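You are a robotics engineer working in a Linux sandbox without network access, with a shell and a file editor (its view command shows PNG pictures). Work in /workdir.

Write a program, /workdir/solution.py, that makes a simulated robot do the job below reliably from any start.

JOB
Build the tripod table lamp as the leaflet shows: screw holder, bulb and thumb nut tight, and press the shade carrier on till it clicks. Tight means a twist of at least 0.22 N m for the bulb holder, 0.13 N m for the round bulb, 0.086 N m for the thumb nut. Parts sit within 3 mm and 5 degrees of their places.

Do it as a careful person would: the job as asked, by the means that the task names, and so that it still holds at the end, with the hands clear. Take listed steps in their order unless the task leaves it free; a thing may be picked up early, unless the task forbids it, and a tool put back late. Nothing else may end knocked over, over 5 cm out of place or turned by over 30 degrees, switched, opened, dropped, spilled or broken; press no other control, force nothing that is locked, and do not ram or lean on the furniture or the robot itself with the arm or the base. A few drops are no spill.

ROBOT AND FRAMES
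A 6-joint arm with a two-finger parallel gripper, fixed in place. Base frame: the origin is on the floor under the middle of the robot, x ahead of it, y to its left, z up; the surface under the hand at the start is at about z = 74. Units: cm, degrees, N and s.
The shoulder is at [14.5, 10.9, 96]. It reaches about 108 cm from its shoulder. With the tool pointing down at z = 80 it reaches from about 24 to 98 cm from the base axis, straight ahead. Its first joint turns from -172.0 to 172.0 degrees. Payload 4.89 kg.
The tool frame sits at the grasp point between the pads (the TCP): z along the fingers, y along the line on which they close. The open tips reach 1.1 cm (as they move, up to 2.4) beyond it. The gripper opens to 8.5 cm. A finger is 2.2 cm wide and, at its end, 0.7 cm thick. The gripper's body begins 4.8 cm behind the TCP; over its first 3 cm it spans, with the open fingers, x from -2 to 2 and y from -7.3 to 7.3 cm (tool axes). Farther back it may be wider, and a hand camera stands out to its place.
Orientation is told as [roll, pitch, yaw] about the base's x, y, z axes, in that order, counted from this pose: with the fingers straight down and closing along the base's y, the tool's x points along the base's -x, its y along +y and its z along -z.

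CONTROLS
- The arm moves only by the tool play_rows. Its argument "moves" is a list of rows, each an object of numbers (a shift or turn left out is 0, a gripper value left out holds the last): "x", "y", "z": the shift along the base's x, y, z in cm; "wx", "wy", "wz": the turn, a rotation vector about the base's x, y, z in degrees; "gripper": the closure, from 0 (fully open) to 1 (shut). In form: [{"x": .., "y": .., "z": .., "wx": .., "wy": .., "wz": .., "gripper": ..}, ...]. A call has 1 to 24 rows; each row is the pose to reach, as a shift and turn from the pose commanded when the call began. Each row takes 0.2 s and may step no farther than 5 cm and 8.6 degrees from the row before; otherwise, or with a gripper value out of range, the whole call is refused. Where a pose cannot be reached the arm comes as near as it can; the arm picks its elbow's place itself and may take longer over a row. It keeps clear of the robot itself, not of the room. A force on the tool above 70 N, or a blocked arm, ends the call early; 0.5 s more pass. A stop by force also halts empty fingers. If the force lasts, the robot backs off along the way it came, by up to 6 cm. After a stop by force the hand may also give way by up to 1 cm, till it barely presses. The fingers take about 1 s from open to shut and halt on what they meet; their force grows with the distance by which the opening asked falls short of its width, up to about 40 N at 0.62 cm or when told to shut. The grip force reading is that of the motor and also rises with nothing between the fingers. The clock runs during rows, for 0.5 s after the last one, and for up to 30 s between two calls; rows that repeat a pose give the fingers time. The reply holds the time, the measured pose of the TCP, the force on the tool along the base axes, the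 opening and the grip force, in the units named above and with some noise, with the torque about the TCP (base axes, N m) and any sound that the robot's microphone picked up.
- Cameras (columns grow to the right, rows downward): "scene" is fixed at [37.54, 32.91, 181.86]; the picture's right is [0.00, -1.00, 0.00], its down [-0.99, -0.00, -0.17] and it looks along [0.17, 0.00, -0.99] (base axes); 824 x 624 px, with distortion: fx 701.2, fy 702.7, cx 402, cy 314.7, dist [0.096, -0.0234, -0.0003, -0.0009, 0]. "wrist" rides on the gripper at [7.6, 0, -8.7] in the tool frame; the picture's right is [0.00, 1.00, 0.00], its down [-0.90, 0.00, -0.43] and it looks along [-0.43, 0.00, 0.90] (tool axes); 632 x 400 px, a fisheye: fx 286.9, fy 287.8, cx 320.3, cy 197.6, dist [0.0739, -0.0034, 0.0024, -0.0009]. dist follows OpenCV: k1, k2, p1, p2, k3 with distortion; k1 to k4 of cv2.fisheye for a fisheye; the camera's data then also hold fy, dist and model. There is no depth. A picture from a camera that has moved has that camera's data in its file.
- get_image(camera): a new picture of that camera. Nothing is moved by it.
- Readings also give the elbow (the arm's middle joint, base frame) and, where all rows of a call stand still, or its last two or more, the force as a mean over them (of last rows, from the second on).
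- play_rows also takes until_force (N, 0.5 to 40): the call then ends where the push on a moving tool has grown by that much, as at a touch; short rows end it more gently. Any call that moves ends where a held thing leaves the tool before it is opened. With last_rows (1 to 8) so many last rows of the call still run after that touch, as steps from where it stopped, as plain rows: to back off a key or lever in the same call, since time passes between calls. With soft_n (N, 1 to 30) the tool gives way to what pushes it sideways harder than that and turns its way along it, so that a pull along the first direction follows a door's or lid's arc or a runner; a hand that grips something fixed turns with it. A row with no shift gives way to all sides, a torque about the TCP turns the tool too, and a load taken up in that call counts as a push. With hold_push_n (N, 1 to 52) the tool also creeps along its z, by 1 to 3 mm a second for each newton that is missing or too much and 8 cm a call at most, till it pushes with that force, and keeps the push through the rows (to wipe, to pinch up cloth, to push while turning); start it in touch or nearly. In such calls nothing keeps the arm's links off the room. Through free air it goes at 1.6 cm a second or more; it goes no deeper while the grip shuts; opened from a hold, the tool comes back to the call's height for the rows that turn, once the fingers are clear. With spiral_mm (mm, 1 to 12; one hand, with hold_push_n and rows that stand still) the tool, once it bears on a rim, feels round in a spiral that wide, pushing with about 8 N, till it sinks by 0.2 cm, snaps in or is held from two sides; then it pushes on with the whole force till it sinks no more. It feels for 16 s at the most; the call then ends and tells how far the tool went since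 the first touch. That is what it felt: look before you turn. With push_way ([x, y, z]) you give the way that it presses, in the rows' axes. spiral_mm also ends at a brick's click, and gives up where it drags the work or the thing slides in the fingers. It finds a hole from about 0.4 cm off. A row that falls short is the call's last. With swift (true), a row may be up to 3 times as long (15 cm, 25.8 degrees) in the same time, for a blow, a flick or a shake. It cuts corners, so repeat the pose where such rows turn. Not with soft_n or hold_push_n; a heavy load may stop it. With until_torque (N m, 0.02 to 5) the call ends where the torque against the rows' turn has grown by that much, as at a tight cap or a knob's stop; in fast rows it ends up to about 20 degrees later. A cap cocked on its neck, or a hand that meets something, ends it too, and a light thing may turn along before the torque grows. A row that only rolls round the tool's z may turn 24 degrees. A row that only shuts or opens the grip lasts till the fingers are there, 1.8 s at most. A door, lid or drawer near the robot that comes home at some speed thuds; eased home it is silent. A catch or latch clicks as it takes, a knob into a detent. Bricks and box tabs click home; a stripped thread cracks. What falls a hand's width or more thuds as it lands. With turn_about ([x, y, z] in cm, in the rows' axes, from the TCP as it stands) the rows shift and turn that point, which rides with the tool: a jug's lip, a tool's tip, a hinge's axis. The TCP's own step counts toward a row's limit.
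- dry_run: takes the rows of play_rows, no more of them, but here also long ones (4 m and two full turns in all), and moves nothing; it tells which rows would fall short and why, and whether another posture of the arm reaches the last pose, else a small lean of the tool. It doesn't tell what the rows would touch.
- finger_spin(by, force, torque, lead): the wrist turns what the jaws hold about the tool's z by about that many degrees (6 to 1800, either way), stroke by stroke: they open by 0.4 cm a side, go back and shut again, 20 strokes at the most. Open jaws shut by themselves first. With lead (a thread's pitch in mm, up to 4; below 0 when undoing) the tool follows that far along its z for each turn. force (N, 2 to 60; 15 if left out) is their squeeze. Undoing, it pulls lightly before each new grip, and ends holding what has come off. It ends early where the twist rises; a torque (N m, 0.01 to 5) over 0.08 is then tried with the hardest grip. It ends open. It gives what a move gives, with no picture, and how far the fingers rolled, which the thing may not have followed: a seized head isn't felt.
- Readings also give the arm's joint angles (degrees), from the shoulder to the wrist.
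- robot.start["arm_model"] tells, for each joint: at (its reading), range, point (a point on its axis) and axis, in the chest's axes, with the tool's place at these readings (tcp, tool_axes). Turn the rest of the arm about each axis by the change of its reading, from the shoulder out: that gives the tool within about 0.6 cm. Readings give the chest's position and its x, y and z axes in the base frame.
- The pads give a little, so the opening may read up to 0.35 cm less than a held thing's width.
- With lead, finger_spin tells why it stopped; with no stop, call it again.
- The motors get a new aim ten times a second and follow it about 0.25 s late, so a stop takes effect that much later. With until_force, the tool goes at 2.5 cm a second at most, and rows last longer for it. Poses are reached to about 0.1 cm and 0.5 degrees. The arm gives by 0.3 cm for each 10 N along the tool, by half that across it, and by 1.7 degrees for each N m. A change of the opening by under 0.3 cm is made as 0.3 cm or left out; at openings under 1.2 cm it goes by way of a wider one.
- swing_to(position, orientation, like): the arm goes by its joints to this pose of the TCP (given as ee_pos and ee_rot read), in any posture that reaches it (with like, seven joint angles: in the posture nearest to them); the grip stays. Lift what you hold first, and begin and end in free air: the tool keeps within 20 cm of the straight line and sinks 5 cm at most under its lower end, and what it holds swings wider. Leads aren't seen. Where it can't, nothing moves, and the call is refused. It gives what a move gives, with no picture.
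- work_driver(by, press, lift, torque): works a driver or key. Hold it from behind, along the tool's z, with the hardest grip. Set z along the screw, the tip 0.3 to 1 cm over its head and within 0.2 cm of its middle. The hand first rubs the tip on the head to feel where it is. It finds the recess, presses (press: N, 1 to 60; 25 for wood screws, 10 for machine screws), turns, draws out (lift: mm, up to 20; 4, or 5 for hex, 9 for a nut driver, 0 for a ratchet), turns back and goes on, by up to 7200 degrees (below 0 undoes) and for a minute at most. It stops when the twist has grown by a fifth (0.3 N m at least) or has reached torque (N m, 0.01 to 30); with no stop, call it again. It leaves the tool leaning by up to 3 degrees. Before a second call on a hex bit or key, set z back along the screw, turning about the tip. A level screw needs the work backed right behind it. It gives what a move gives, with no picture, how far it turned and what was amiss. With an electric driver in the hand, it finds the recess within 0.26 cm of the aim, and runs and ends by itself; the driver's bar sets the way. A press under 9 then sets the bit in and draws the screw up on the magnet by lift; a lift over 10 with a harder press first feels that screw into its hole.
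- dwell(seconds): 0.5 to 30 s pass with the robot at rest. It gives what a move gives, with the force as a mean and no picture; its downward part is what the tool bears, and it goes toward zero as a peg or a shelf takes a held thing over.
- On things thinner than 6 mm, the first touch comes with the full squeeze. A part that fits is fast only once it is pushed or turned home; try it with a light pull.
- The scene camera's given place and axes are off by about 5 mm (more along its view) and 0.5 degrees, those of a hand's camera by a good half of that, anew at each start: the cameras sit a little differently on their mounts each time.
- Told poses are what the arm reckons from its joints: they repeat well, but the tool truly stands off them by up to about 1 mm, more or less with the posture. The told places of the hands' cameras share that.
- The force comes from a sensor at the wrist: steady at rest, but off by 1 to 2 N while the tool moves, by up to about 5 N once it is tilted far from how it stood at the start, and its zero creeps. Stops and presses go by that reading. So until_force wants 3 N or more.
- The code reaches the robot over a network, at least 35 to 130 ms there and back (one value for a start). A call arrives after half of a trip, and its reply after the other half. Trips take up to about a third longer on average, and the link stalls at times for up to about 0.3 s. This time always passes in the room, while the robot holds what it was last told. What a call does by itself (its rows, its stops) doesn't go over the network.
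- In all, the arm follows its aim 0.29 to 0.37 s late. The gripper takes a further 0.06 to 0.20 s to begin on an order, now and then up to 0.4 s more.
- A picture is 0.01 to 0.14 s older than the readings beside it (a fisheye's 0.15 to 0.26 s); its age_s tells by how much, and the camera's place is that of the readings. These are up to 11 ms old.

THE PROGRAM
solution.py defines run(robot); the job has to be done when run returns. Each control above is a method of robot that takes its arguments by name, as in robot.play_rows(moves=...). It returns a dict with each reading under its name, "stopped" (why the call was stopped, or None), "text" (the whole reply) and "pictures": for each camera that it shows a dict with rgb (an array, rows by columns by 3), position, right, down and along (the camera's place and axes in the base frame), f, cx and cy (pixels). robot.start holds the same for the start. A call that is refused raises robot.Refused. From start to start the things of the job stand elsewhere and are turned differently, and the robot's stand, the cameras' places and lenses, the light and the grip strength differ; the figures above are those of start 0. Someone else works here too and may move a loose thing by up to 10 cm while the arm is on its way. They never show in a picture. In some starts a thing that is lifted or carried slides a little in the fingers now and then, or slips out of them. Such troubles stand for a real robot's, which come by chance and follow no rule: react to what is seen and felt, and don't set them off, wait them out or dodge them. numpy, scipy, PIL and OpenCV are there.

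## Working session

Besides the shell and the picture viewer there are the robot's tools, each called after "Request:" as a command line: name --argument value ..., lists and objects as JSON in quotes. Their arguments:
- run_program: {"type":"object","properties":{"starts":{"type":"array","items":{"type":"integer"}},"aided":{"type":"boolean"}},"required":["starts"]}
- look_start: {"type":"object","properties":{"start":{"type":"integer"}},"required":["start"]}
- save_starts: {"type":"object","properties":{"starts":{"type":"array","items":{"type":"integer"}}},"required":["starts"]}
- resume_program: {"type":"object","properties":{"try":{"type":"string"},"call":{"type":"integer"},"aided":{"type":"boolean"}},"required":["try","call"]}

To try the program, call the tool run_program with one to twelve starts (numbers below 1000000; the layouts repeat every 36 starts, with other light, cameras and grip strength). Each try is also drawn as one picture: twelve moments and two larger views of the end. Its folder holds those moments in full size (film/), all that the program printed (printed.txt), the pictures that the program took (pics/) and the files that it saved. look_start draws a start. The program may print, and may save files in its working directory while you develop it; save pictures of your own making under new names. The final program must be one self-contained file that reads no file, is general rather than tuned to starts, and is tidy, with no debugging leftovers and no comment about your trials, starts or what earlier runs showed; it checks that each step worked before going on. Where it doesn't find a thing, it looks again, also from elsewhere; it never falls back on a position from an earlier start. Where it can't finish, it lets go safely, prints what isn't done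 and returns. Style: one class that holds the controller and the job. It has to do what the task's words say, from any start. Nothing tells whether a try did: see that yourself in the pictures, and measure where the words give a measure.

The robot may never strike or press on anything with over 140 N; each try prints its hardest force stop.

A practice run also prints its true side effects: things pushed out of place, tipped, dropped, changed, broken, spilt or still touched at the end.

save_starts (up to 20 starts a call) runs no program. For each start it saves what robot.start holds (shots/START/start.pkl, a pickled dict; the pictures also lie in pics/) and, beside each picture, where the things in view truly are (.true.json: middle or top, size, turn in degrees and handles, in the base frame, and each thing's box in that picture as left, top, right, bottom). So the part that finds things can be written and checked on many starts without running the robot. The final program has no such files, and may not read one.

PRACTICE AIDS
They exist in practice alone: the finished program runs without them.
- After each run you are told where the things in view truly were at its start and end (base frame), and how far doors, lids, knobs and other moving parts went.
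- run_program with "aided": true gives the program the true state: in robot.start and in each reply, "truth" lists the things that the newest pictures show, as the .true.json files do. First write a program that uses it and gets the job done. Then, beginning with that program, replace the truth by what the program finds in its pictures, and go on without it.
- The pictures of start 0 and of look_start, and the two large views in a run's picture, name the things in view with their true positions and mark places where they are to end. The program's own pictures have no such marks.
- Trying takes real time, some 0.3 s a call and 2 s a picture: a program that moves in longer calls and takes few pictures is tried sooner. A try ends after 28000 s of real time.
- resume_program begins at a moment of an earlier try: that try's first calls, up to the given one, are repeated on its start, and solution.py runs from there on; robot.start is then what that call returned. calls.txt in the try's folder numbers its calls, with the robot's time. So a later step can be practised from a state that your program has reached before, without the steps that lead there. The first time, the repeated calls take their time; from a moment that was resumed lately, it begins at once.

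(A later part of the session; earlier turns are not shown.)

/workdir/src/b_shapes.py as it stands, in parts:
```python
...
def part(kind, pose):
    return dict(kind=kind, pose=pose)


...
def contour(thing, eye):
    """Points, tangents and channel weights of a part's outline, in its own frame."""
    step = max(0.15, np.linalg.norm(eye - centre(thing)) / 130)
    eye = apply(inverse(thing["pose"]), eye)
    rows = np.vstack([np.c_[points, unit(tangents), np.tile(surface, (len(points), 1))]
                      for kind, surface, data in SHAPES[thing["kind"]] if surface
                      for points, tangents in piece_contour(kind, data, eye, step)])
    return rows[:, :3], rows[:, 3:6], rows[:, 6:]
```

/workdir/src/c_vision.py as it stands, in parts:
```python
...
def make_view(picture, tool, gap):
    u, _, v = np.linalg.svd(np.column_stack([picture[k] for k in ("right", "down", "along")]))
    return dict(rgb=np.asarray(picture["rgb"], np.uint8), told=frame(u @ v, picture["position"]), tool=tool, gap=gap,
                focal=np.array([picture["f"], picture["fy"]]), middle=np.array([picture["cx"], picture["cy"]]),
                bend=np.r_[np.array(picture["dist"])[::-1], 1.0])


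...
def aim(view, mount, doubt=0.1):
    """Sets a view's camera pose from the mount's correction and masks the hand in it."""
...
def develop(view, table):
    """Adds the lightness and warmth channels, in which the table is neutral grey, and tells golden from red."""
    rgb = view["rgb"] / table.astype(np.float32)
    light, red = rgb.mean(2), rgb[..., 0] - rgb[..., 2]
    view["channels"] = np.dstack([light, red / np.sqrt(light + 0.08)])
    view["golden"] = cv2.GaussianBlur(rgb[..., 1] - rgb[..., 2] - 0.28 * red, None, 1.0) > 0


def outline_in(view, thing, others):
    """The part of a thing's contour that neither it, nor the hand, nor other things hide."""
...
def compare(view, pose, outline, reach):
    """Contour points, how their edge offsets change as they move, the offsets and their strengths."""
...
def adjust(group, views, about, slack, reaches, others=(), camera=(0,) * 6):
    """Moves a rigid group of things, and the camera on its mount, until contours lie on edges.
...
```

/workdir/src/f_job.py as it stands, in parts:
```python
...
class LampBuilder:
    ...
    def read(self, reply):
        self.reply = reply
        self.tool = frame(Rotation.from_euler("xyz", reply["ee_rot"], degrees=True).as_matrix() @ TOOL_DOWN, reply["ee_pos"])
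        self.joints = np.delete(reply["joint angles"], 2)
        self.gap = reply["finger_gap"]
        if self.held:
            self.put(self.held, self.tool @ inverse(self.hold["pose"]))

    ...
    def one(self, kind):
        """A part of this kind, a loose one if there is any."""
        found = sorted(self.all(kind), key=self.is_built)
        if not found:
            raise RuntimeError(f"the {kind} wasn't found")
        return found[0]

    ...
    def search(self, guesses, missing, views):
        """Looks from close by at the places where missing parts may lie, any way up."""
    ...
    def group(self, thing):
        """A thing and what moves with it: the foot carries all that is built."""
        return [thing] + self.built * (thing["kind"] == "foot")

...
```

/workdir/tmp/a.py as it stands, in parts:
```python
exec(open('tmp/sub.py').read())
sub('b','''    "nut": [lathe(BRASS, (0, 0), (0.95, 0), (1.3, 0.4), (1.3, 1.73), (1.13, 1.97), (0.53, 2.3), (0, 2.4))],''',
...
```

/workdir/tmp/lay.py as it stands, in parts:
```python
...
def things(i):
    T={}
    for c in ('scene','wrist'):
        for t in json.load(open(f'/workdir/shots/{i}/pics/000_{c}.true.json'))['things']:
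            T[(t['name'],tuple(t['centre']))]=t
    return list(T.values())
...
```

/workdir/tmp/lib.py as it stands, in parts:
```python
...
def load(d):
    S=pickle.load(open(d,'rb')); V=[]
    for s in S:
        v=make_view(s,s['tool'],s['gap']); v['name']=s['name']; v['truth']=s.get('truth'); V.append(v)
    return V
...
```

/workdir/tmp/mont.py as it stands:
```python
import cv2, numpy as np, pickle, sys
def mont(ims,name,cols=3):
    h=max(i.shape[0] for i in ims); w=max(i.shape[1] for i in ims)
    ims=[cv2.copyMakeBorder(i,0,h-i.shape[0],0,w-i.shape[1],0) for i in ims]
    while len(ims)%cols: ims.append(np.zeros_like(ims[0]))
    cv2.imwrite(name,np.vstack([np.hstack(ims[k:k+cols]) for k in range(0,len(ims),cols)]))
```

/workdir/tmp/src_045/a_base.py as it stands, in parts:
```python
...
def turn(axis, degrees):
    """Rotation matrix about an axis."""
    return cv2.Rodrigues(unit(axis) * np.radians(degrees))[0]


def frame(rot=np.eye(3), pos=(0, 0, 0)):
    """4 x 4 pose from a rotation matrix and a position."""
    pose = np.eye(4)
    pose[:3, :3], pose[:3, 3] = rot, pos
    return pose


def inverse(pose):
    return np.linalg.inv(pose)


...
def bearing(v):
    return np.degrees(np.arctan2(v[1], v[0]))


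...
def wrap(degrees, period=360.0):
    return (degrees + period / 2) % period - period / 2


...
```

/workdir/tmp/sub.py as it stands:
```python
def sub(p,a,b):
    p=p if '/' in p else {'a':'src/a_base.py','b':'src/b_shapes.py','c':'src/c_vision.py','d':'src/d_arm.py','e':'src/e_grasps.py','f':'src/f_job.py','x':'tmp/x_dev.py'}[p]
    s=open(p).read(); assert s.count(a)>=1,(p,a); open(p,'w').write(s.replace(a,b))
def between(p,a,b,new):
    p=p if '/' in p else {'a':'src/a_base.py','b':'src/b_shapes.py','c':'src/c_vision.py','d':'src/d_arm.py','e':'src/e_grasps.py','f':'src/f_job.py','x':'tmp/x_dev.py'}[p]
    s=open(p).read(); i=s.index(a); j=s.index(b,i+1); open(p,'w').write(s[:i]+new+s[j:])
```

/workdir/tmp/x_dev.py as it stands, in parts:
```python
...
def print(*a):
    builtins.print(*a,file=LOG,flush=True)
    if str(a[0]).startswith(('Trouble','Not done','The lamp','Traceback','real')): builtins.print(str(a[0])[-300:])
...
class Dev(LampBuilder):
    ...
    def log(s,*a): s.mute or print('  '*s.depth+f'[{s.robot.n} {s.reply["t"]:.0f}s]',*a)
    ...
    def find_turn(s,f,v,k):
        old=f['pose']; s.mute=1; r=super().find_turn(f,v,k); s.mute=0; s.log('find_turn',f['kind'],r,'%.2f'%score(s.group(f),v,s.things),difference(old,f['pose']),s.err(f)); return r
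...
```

View /workdir/tmp/m.png

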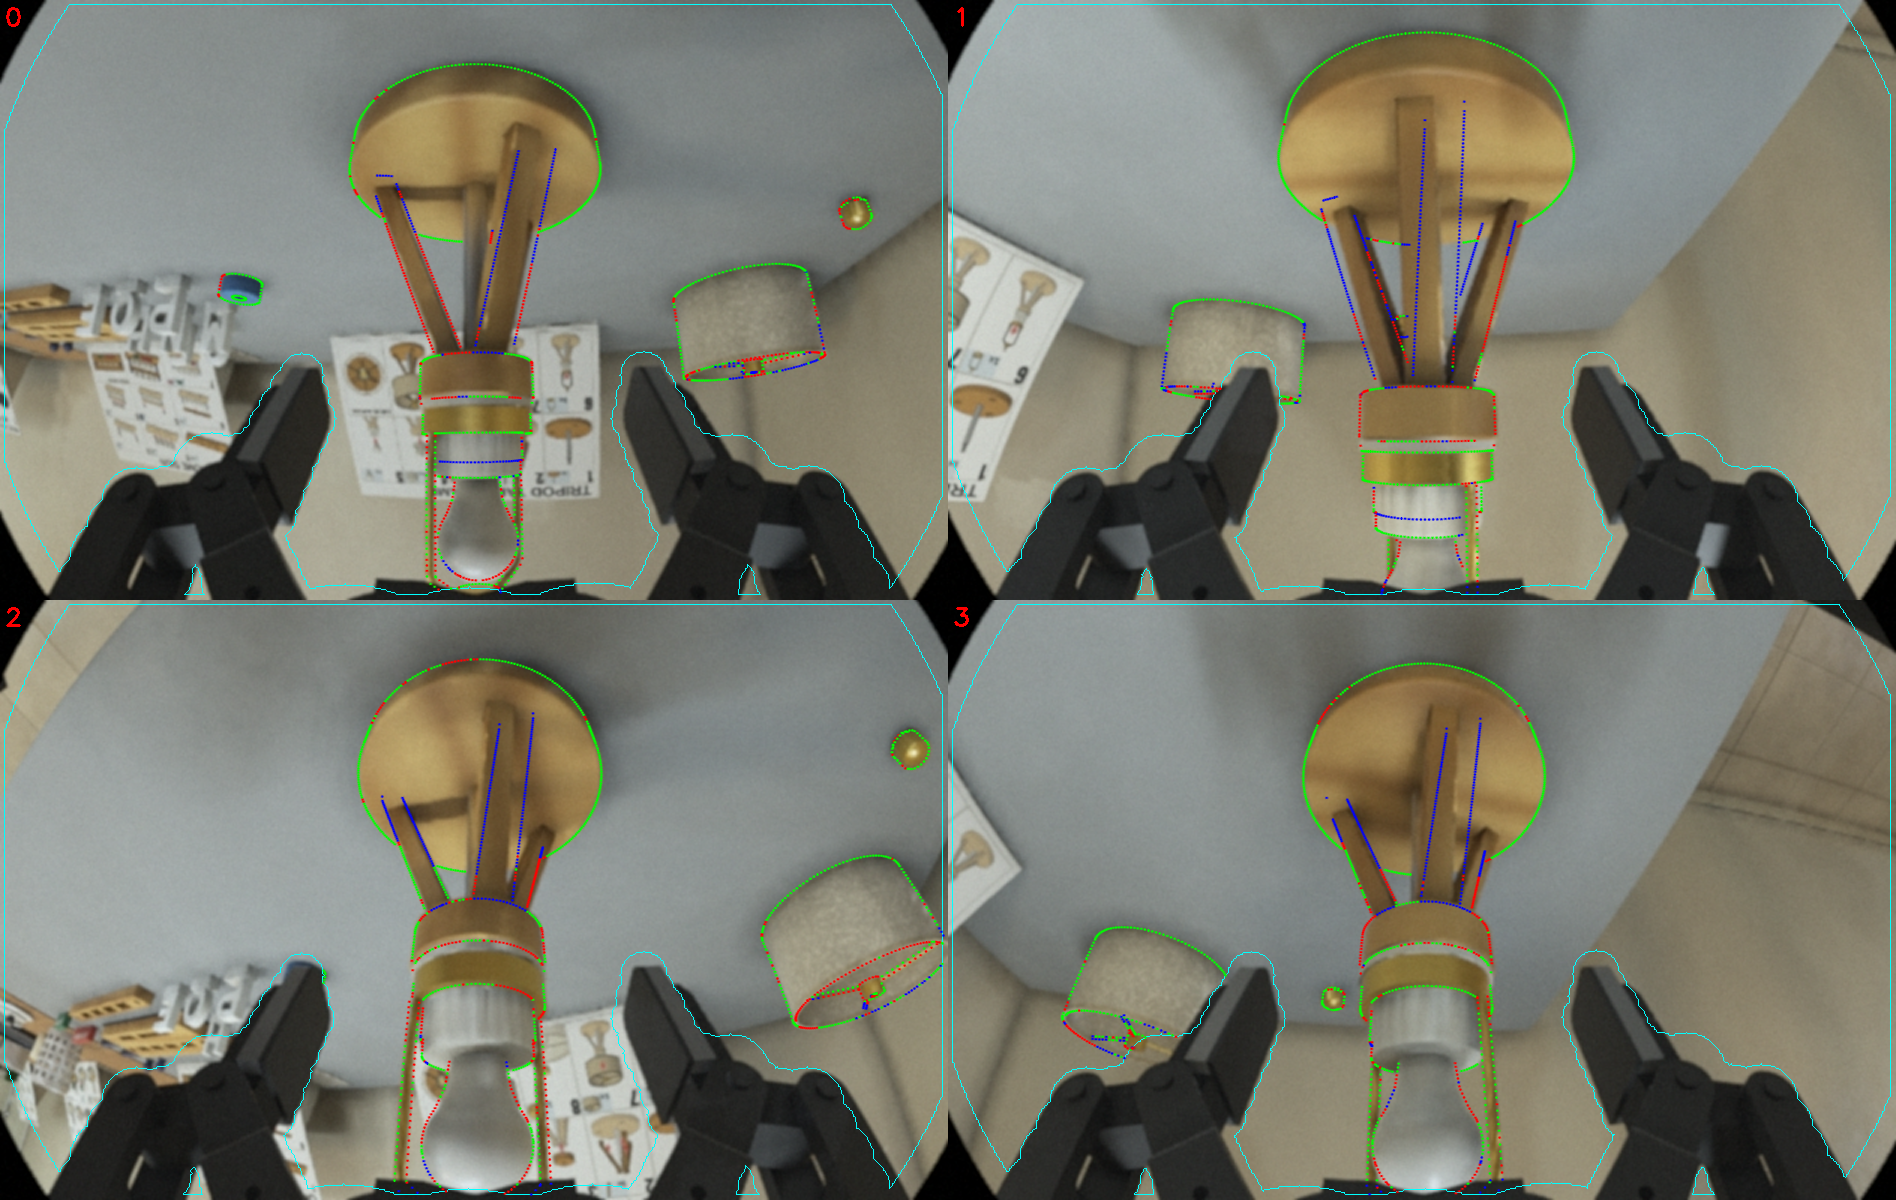

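```bash
cd /workdir && cat tmp/lib.py | head -40; cat > tmp/ys.py <<'E'
exec(open('tmp/lib.py').read())
import glob,re
def views_of(run,idx):
    S=pickle.load(open(f'runs/{run}/shots.pkl','rb')); out=[]
    for i in idx:
        p=S[i]; v=make_view(p,p['tool'],p['gap']); aim(v,p['state']['mount']); develop(v,p['state']['colour']); v['name']=str(i); out.append(v)
    return S,out
def scan(foot,legs,views,th,w,yaws):
    out=[]
    for y in yaws:
        c=foot['pose']@frame(turn(Z,y))@inverse(foot['pose']); L=[part('leg',c@l['pose']) for l in legs]
        o=[t for t in th if not any(t is l for l in legs)]+L; tot=0;n=0
        for v in views:
            for l in L:
                ol=outline_in(v,l,o)
                if len(ol[0])<8: continue
                ol=(ol[0],ol[1],ol[2]*0+w)
                _,sl,off,st,_=compare(v,l['pose'],ol,0.12); tol=np.maximum(.9,.1*np.linalg.norm(sl,axis=1))
                tot+=(st*np.exp(-(off/tol)**2)).sum(); n+=len(off)
        out.append(tot/max(n,1))
    return np.array(out)
if __name__=='__main__':
    S,V=views_of('062_start78',range(4)); st=S[0]['state']; th=st['things']; foot=[t for t in th if t['kind']=='foot'][0]; B=[th[j] for j in st['built']]
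    g=[foot]+B; adjust(g,V,foot['pose'],(.4,.4,.08,0,0,0),(.5,.35,.25,.15,.12),th)
    ys=np.arange(-10,14,1.0); print(ys-3.5)
    for w in ((.2,.8),(1,.8)):
        for v in V: print(w,(100*scan(foot,B[:3],[v],th,np.array(w),ys)).round().astype(int))
E
python3 tmp/ys.py
```

```text
import pickle,glob,sys,time,os
os.chdir('/workdir')
for f in ('a_base','b_shapes','c_vision','d_arm'): exec(compile(open(f'src/{f}.py').read(),f'src/{f}.py','exec'))
sys.path.insert(0,'tmp')
from mont import mont
NAMES={'lamp foot':'foot','lamp leg':'leg','lamp hub':'hub','drum shade':'shade','bulb holder':'holder','round bulb':'bulb','shade carrier':'carrier','thumb nut':'nut','bulb stand':'stand'}
def load(d):
    S=pickle.load(open(d,'rb')); V=[]
    for s in S:
        v=make_view(s,s['tool'],s['gap']); v['name']=s['name']; v['truth']=s.get('truth'); V.append(v)
    return V
def draw(view,things,others=(),k=1):
    im=cv2.resize(view['rgb'][:,:,::-1].astype(np.uint8),None,fx=k,fy=k,interpolation=cv2.INTER_CUBIC)
    cs,_=cv2.findContours(view['mask'],cv2.RETR_LIST,cv2.CHAIN_APPROX_NONE); cv2.drawContours(im,[(c*k).astype(int) for c in cs],-1,(255,255,0),1)
    for t in things:
        o=outline_in(view,t,others)
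        if len(o[0])<5: continue
        P,sl,off,st,_=compare(view,t['pose'],o,.12)
        for p,f,s in zip((project(view,P)+.5)*k-.5,off,st): cv2.circle(im,(int(p[0]*16),int(p[1]*16)),10 if k<3 else 16,(255,0,0) if s<.4 else (0,255,0) if abs(f)<.8 else (0,0,255),-1,cv2.LINE_AA,4)
    cv2.putText(im,str(view.get('name')),(5,25),0,.8,(0,0,255),2)
    return im
def crop(view,t,others=(),size=300):
    P=project(view,placed_spheres(t)[:,:3]); lo,hi=np.clip(P.min(0),0,[632,400]),np.clip(P.max(0),0,[632,400]); c=(lo+hi)/2; r=max(hi-lo)/2+10; k=size/2/r
    im=cv2.warpAffine(view['rgb'][:,:,::-1].astype(np.uint8),np.array([[k,0,size/2-k*c[0]],[0,k,size/2-k*c[1]]]),(size,size),flags=cv2.INTER_CUBIC)
    o=outline_in(view,t,others)
    if len(o[0])>=5:
        P,sl,off,st,_=compare(view,t['pose'],o,.12)
        for p,f,s in zip((project(view,P)-c)*k+size/2,off,st): cv2.circle(im,(int(p[0]*16),int(p[1]*16)),16,(255,0,0) if s<.4 else (0,255,0) if abs(f)<.8 else (0,0,255),-1,cv2.LINE_AA,4)
    cv2.putText(im,'%s %.2f'%(view.get('name'),agreement(t,view,others)[0]),(3,15),0,.5,(0,0,255),1)
    return im
def err(t,truth):
    c=[np.array(u['centre']) for u in truth if NAMES.get(u['name'])==t['kind']]
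    if not c: return np.full(3,np.nan)
    p=apply(t['pose'],[0,0,{'foot':8.1,'leg':0,'hub':1,'holder':1.8,'stand':1,'bulb':3.35,'carrier':6,'shade':5.3,'nut':1.2}[t['kind']]])
    return min((p-x for x in c),key=np.linalg.norm)
[-13.5 -12.5 -11.5 -10.5  -9.5  -8.5  -7.5  -6.5  -5.5  -4.5  -3.5  -2.5
  -1.5  -0.5   0.5   1.5   2.5   3.5   4.5   5.5   6.5   7.5   8.5   9.5]
(0.2, 0.8) [ 8 10 11 13 16 20 25 30 37 43 45 44 44 48 40 31 25 21 17 14 12 10  9  9]
(0.2, 0.8) [ 4  4  4  5  5  7  9 12 16 21 27 33 37 40 40 36 31 25 19 15 11  9  8  7]
(0.2, 0.8) [15 17 19 18 18 18 18 19 21 23 25 25 24 23 21 19 18 16 15 13 13 12 11 11]
(0.2, 0.8) [11 12 14 15 15 16 17 18 22 23 25 26 25 24 21 16 14 12 11 10 10 11 12 11]
(1, 0.8) [20 23 26 28 30 33 36 42 49 53 49 46 48 57 53 41 32 27 25 24 22 20 19 18]
(1, 0.8) [ 7  7  8  8  9 10 11 13 17 22 31 42 54 62 60 51 37 28 22 17 14 12 10  9]
(1, 0.8) [28 30 31 32 30 29 29 29 30 37 42 42 43 48 49 44 38 34 30 28 26 24 19 15]
(1, 0.8) [28 30 31 25 30 29 29 30 30 36 41 46 51 55 54 44 34 28 25 24 24 24 23 20]
```

```bash
cd /workdir && python3 - <<'E'
exec(open('tmp/sub.py').read())
sub('b','np.tile(surface, (len(points), 1))','np.tile(thing.get("surface", surface), (len(points), 1))')
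E
cat > tmp/ys2.py <<'E'
exec(open('tmp/lib.py').read())
for f in ('e_grasps','f_job'): exec(compile(open(f'src/{f}.py').read(),f'src/{f}.py','exec'))
import re
class B(LampBuilder):
    def __init__(s): pass
for run in sys.argv[1:]:
    S=pickle.load(open(f'{run}/shots.pkl','rb')); incarry=False; out=[]
    for l in open(f'{run}/log.txt'):
        if 'carry_foot' in l: incarry=True
        m=re.search(r'\[(\d+) \d+s\] find_turn foot',l)
        if m and incarry:
            incarry=False; n=int(m.group(1)); P=[p for p in S if n-14<p['call']<=n][-2:]
            res=[]
            for w in ((.2,.8),(1,.8),(1,.4)):
                st=P[0]['state']; s=B(); s.things=[dict(t) for t in st['things']]; s.built=[s.things[j] for j in st['built']]; s.held=None
                for t in s.built: t['surface']=w
                V=[]
                for p in P:
                    v=make_view(p,p['tool'],p['gap']); aim(v,st['mount']); develop(v,st['colour']); V.append(v)
                f=s.one('foot'); s.find_turn(f,V,.4); u=[u for p in P for u in p['truth'] if u['name']=='lamp foot'][0]
                res.append('%5.1f(%.2f)'%(wrap(bearing(f['pose'][:3,0])-u['yaw']+90,120),np.linalg.norm((f['pose'][:3,3]-u['centre'])[:2])))
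            if s.built: print(run.split('/')[1],len(s.built),*res,flush=True)
E
nproc; ls -d runs/056_* runs/057_* runs/059_* runs/047_start25 runs/047_start21| xargs -P 4 -n 7 timeout 560 python3 tmp/ys2.py | sort -k2,2 -k1,1
```

```text
2
047_start21 1   0.6(0.12)   0.5(0.12)   0.6(0.12)
056_start36 1  -0.1(0.06)  -0.1(0.06)  -0.1(0.06)
056_start43 1   0.4(0.08)   0.4(0.08)   0.4(0.08)
056_start46 1  -0.0(0.17)  -0.1(0.17)  -0.1(0.17)
056_start51 1   0.2(0.05)   0.3(0.05)   0.3(0.05)
056_start70 1  -0.3(0.04)  -0.2(0.04)  -0.2(0.04)
057_start72 1  -0.2(0.10)  -0.2(0.11)  -0.1(0.10)
057_start80 1  -0.5(0.07)  -0.5(0.07)  -0.5(0.07)
059_start81 1  -0.3(0.04)  -0.3(0.04)  -0.3(0.04)
059_start82 1   0.2(0.08)   0.3(0.08)   0.3(0.08)
059_start84 1  -0.0(0.12)   0.0(0.12)   0.0(0.12)
059_start86 1  -0.1(0.12)   0.3(0.13)   0.3(0.13)
059_start87 1  -0.2(0.06)  -0.2(0.06)  -0.2(0.06)
059_start88 1  -0.7(0.11)  -0.7(0.11)  -0.7(0.11)
047_start21 2  -0.3(0.10)  -0.2(0.10)  -0.2(0.10)
047_start25 2  -0.3(0.13)  -0.2(0.13)  -0.2(0.13)
056_start35 2  -0.3(0.13)  -0.3(0.13)  -0.3(0.13)
056_start36 2  -0.5(0.05)  -0.8(0.05)  -0.8(0.05)
056_start43 2   0.2(0.04)  -0.8(0.04)  -0.9(0.04)
056_start46 2   0.0(0.13)   0.2(0.13)   0.3(0.13)
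056_start47 2  -0.2(0.00)  -0.3(0.01)  -0.3(0.01)
056_start51 2   0.0(0.09)  -0.1(0.09)  -0.0(0.09)
056_start59 2  -0.3(0.22)  -0.4(0.23)  -0.4(0.23)
056_start70 2   0.2(0.05)   0.3(0.05)   0.3(0.05)
057_start73 2  -0.2(0.10)  -0.4(0.10)  -0.4(0.10)
057_start74 2   0.2(0.15)   0.5(0.15)   0.5(0.15)
057_start75 2   0.0(0.14)   0.2(0.14)   0.2(0.14)
057_start76 2  -0.4(0.11)  -0.1(0.11)  -0.2(0.11)
057_start77 2   0.3(0.15)   0.5(0.15)   0.6(0.15)
057_start78 2  -0.4(0.11)  -0.9(0.11)  -0.7(0.11)
057_start80 2   0.4(0.07)   0.3(0.07)   0.3(0.07)
059_start81 2   0.4(0.10)   0.2(0.10)   0.2(0.10)
059_start82 2   0.2(0.13)   0.3(0.13)   0.5(0.12)
059_start83 2   0.0(0.03)  -0.0(0.03)  -0.0(0.03)
059_start84 2  -0.4(0.14)  -0.4(0.14)  -0.4(0.14)
059_start86 2   0.2(0.11)   0.2(0.11)   0.2(0.11)
059_start86 2  -0.4(0.11)  -0.3(0.11)  -0.3(0.11)
059_start87 2  -0.4(0.05)  -0.5(0.06)  -0.5(0.05)
059_start88 2  -0.5(0.06)  -0.4(0.06)  -0.4(0.06)
047_start25 3  -0.1(0.13)   0.7(0.13)   0.8(0.13)
047_start25 3  -2.6(0.13)   0.4(0.14)   0.4(0.14)
047_start25 3  -2.8(0.18)  -0.0(0.18)   0.0(0.18)
047_start25 3  -2.9(0.11)  -0.4(0.12)  -0.4(0.12)
047_start25 3  -3.0(0.20)   0.3(0.20)   0.4(0.20)
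047_start25 3  -3.2(0.16)  -0.3(0.17)  -0.3(0.17)
056_start35 3  -0.0(0.12)  -0.2(0.12)  -0.2(0.12)
056_start36 3  -0.3(0.05)  -0.4(0.05)  -0.4(0.05)
056_start43 3   2.6(0.07)   0.5(0.07)   2.3(0.07)
056_start46 3  -1.2(0.10)   0.2(0.11)   0.3(0.11)
056_start47 3   0.0(0.06)   0.1(0.06)   0.1(0.06)
056_start51 3   0.1(0.06)   0.2(0.06)   0.2(0.06)
056_start59 3   0.9(0.13)   0.5(0.14)   0.4(0.14)
056_start70 3   0.5(0.04)   0.7(0.04)   0.7(0.04)
057_start73 3  -0.2(0.12)  -0.3(0.11)  -0.4(0.11)
057_start75 3  -0.3(0.09)   0.8(0.09)   0.7(0.09)
057_start77 3  -2.3(0.18)  -1.5(0.18)  -1.4(0.18)
057_start78 3  -4.5(0.09)  -2.1(0.09)  -1.6(0.09)
059_start81 3   0.8(0.14)  -0.6(0.14)  -0.5(0.13)
059_start82 3   0.3(0.10)  -0.0(0.10)  -0.0(0.10)
059_start83 3  -3.3(0.06)   0.4(0.06)   0.5(0.06)
059_start84 3   0.9(0.04)   0.4(0.04)   0.4(0.04)
059_start85 3  -1.0(0.08)  -0.4(0.08)  -0.2(0.08)
059_start86 3   0.0(0.10)   0.1(0.10)   0.1(0.10)
059_start87 3  -0.3(0.01)  -0.1(0.01)  -0.1(0.01)
059_start88 3  -1.1(0.10)  -0.3(0.10)  -0.1(0.10)
```

```bash
cd /workdir && cat > tmp/ys3.py <<'E'
exec(open('tmp/ys.py').read().split("if __name__")[0])
S,V=views_of('062_start78',range(4)); st=S[0]['state']
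for idx in ((0,),(1,),(2,),(3,),(0,1),(2,3),(0,1,2,3)):
    r=[]
    for e in (-4,-2,0,2,4):
        th=[dict(t) for t in st['things']]; foot=[t for t in th if t['kind']=='foot'][0]; B=[th[j] for j in st['built']]
        for l in B[:3]: l['surface']=(1,.8)
        c=foot['pose']@frame(turn(Z,3.5+e))@inverse(foot['pose']); y0=bearing(foot['pose'][:3,0])+3.5
        for t in [foot]+B: t['pose']=c@t['pose']
        adjust([foot]+B,[V[i] for i in idx],foot['pose'],(.4,.4,.08,0,0,3),(.5,.35,.25,.15,.12),th); r.append(wrap(bearing(foot['pose'][:3,0])-y0))
    print(idx,np.round(r,1))
E
python3 tmp/ys3.py
```

```text
(0,) [-10.4  -5.6  -1.7  -1.   -0.7]
(1,) [-0.9 -0.9 -0.9 -0.8 -0.8]
(2,) [-2.9 -2.8 -0.9  0.3  0.5]
(3,) [0.6 0.6 0.6 0.6 0.7]
(0, 1) [-0.6 -0.5 -0.4 -0.4 -0.4]
(2, 3) [0.2 0.2 0.2 0.2 0.2]
(0, 1, 2, 3) [-0.2 -0.2 -0.2 -0.2 -0.2]
```

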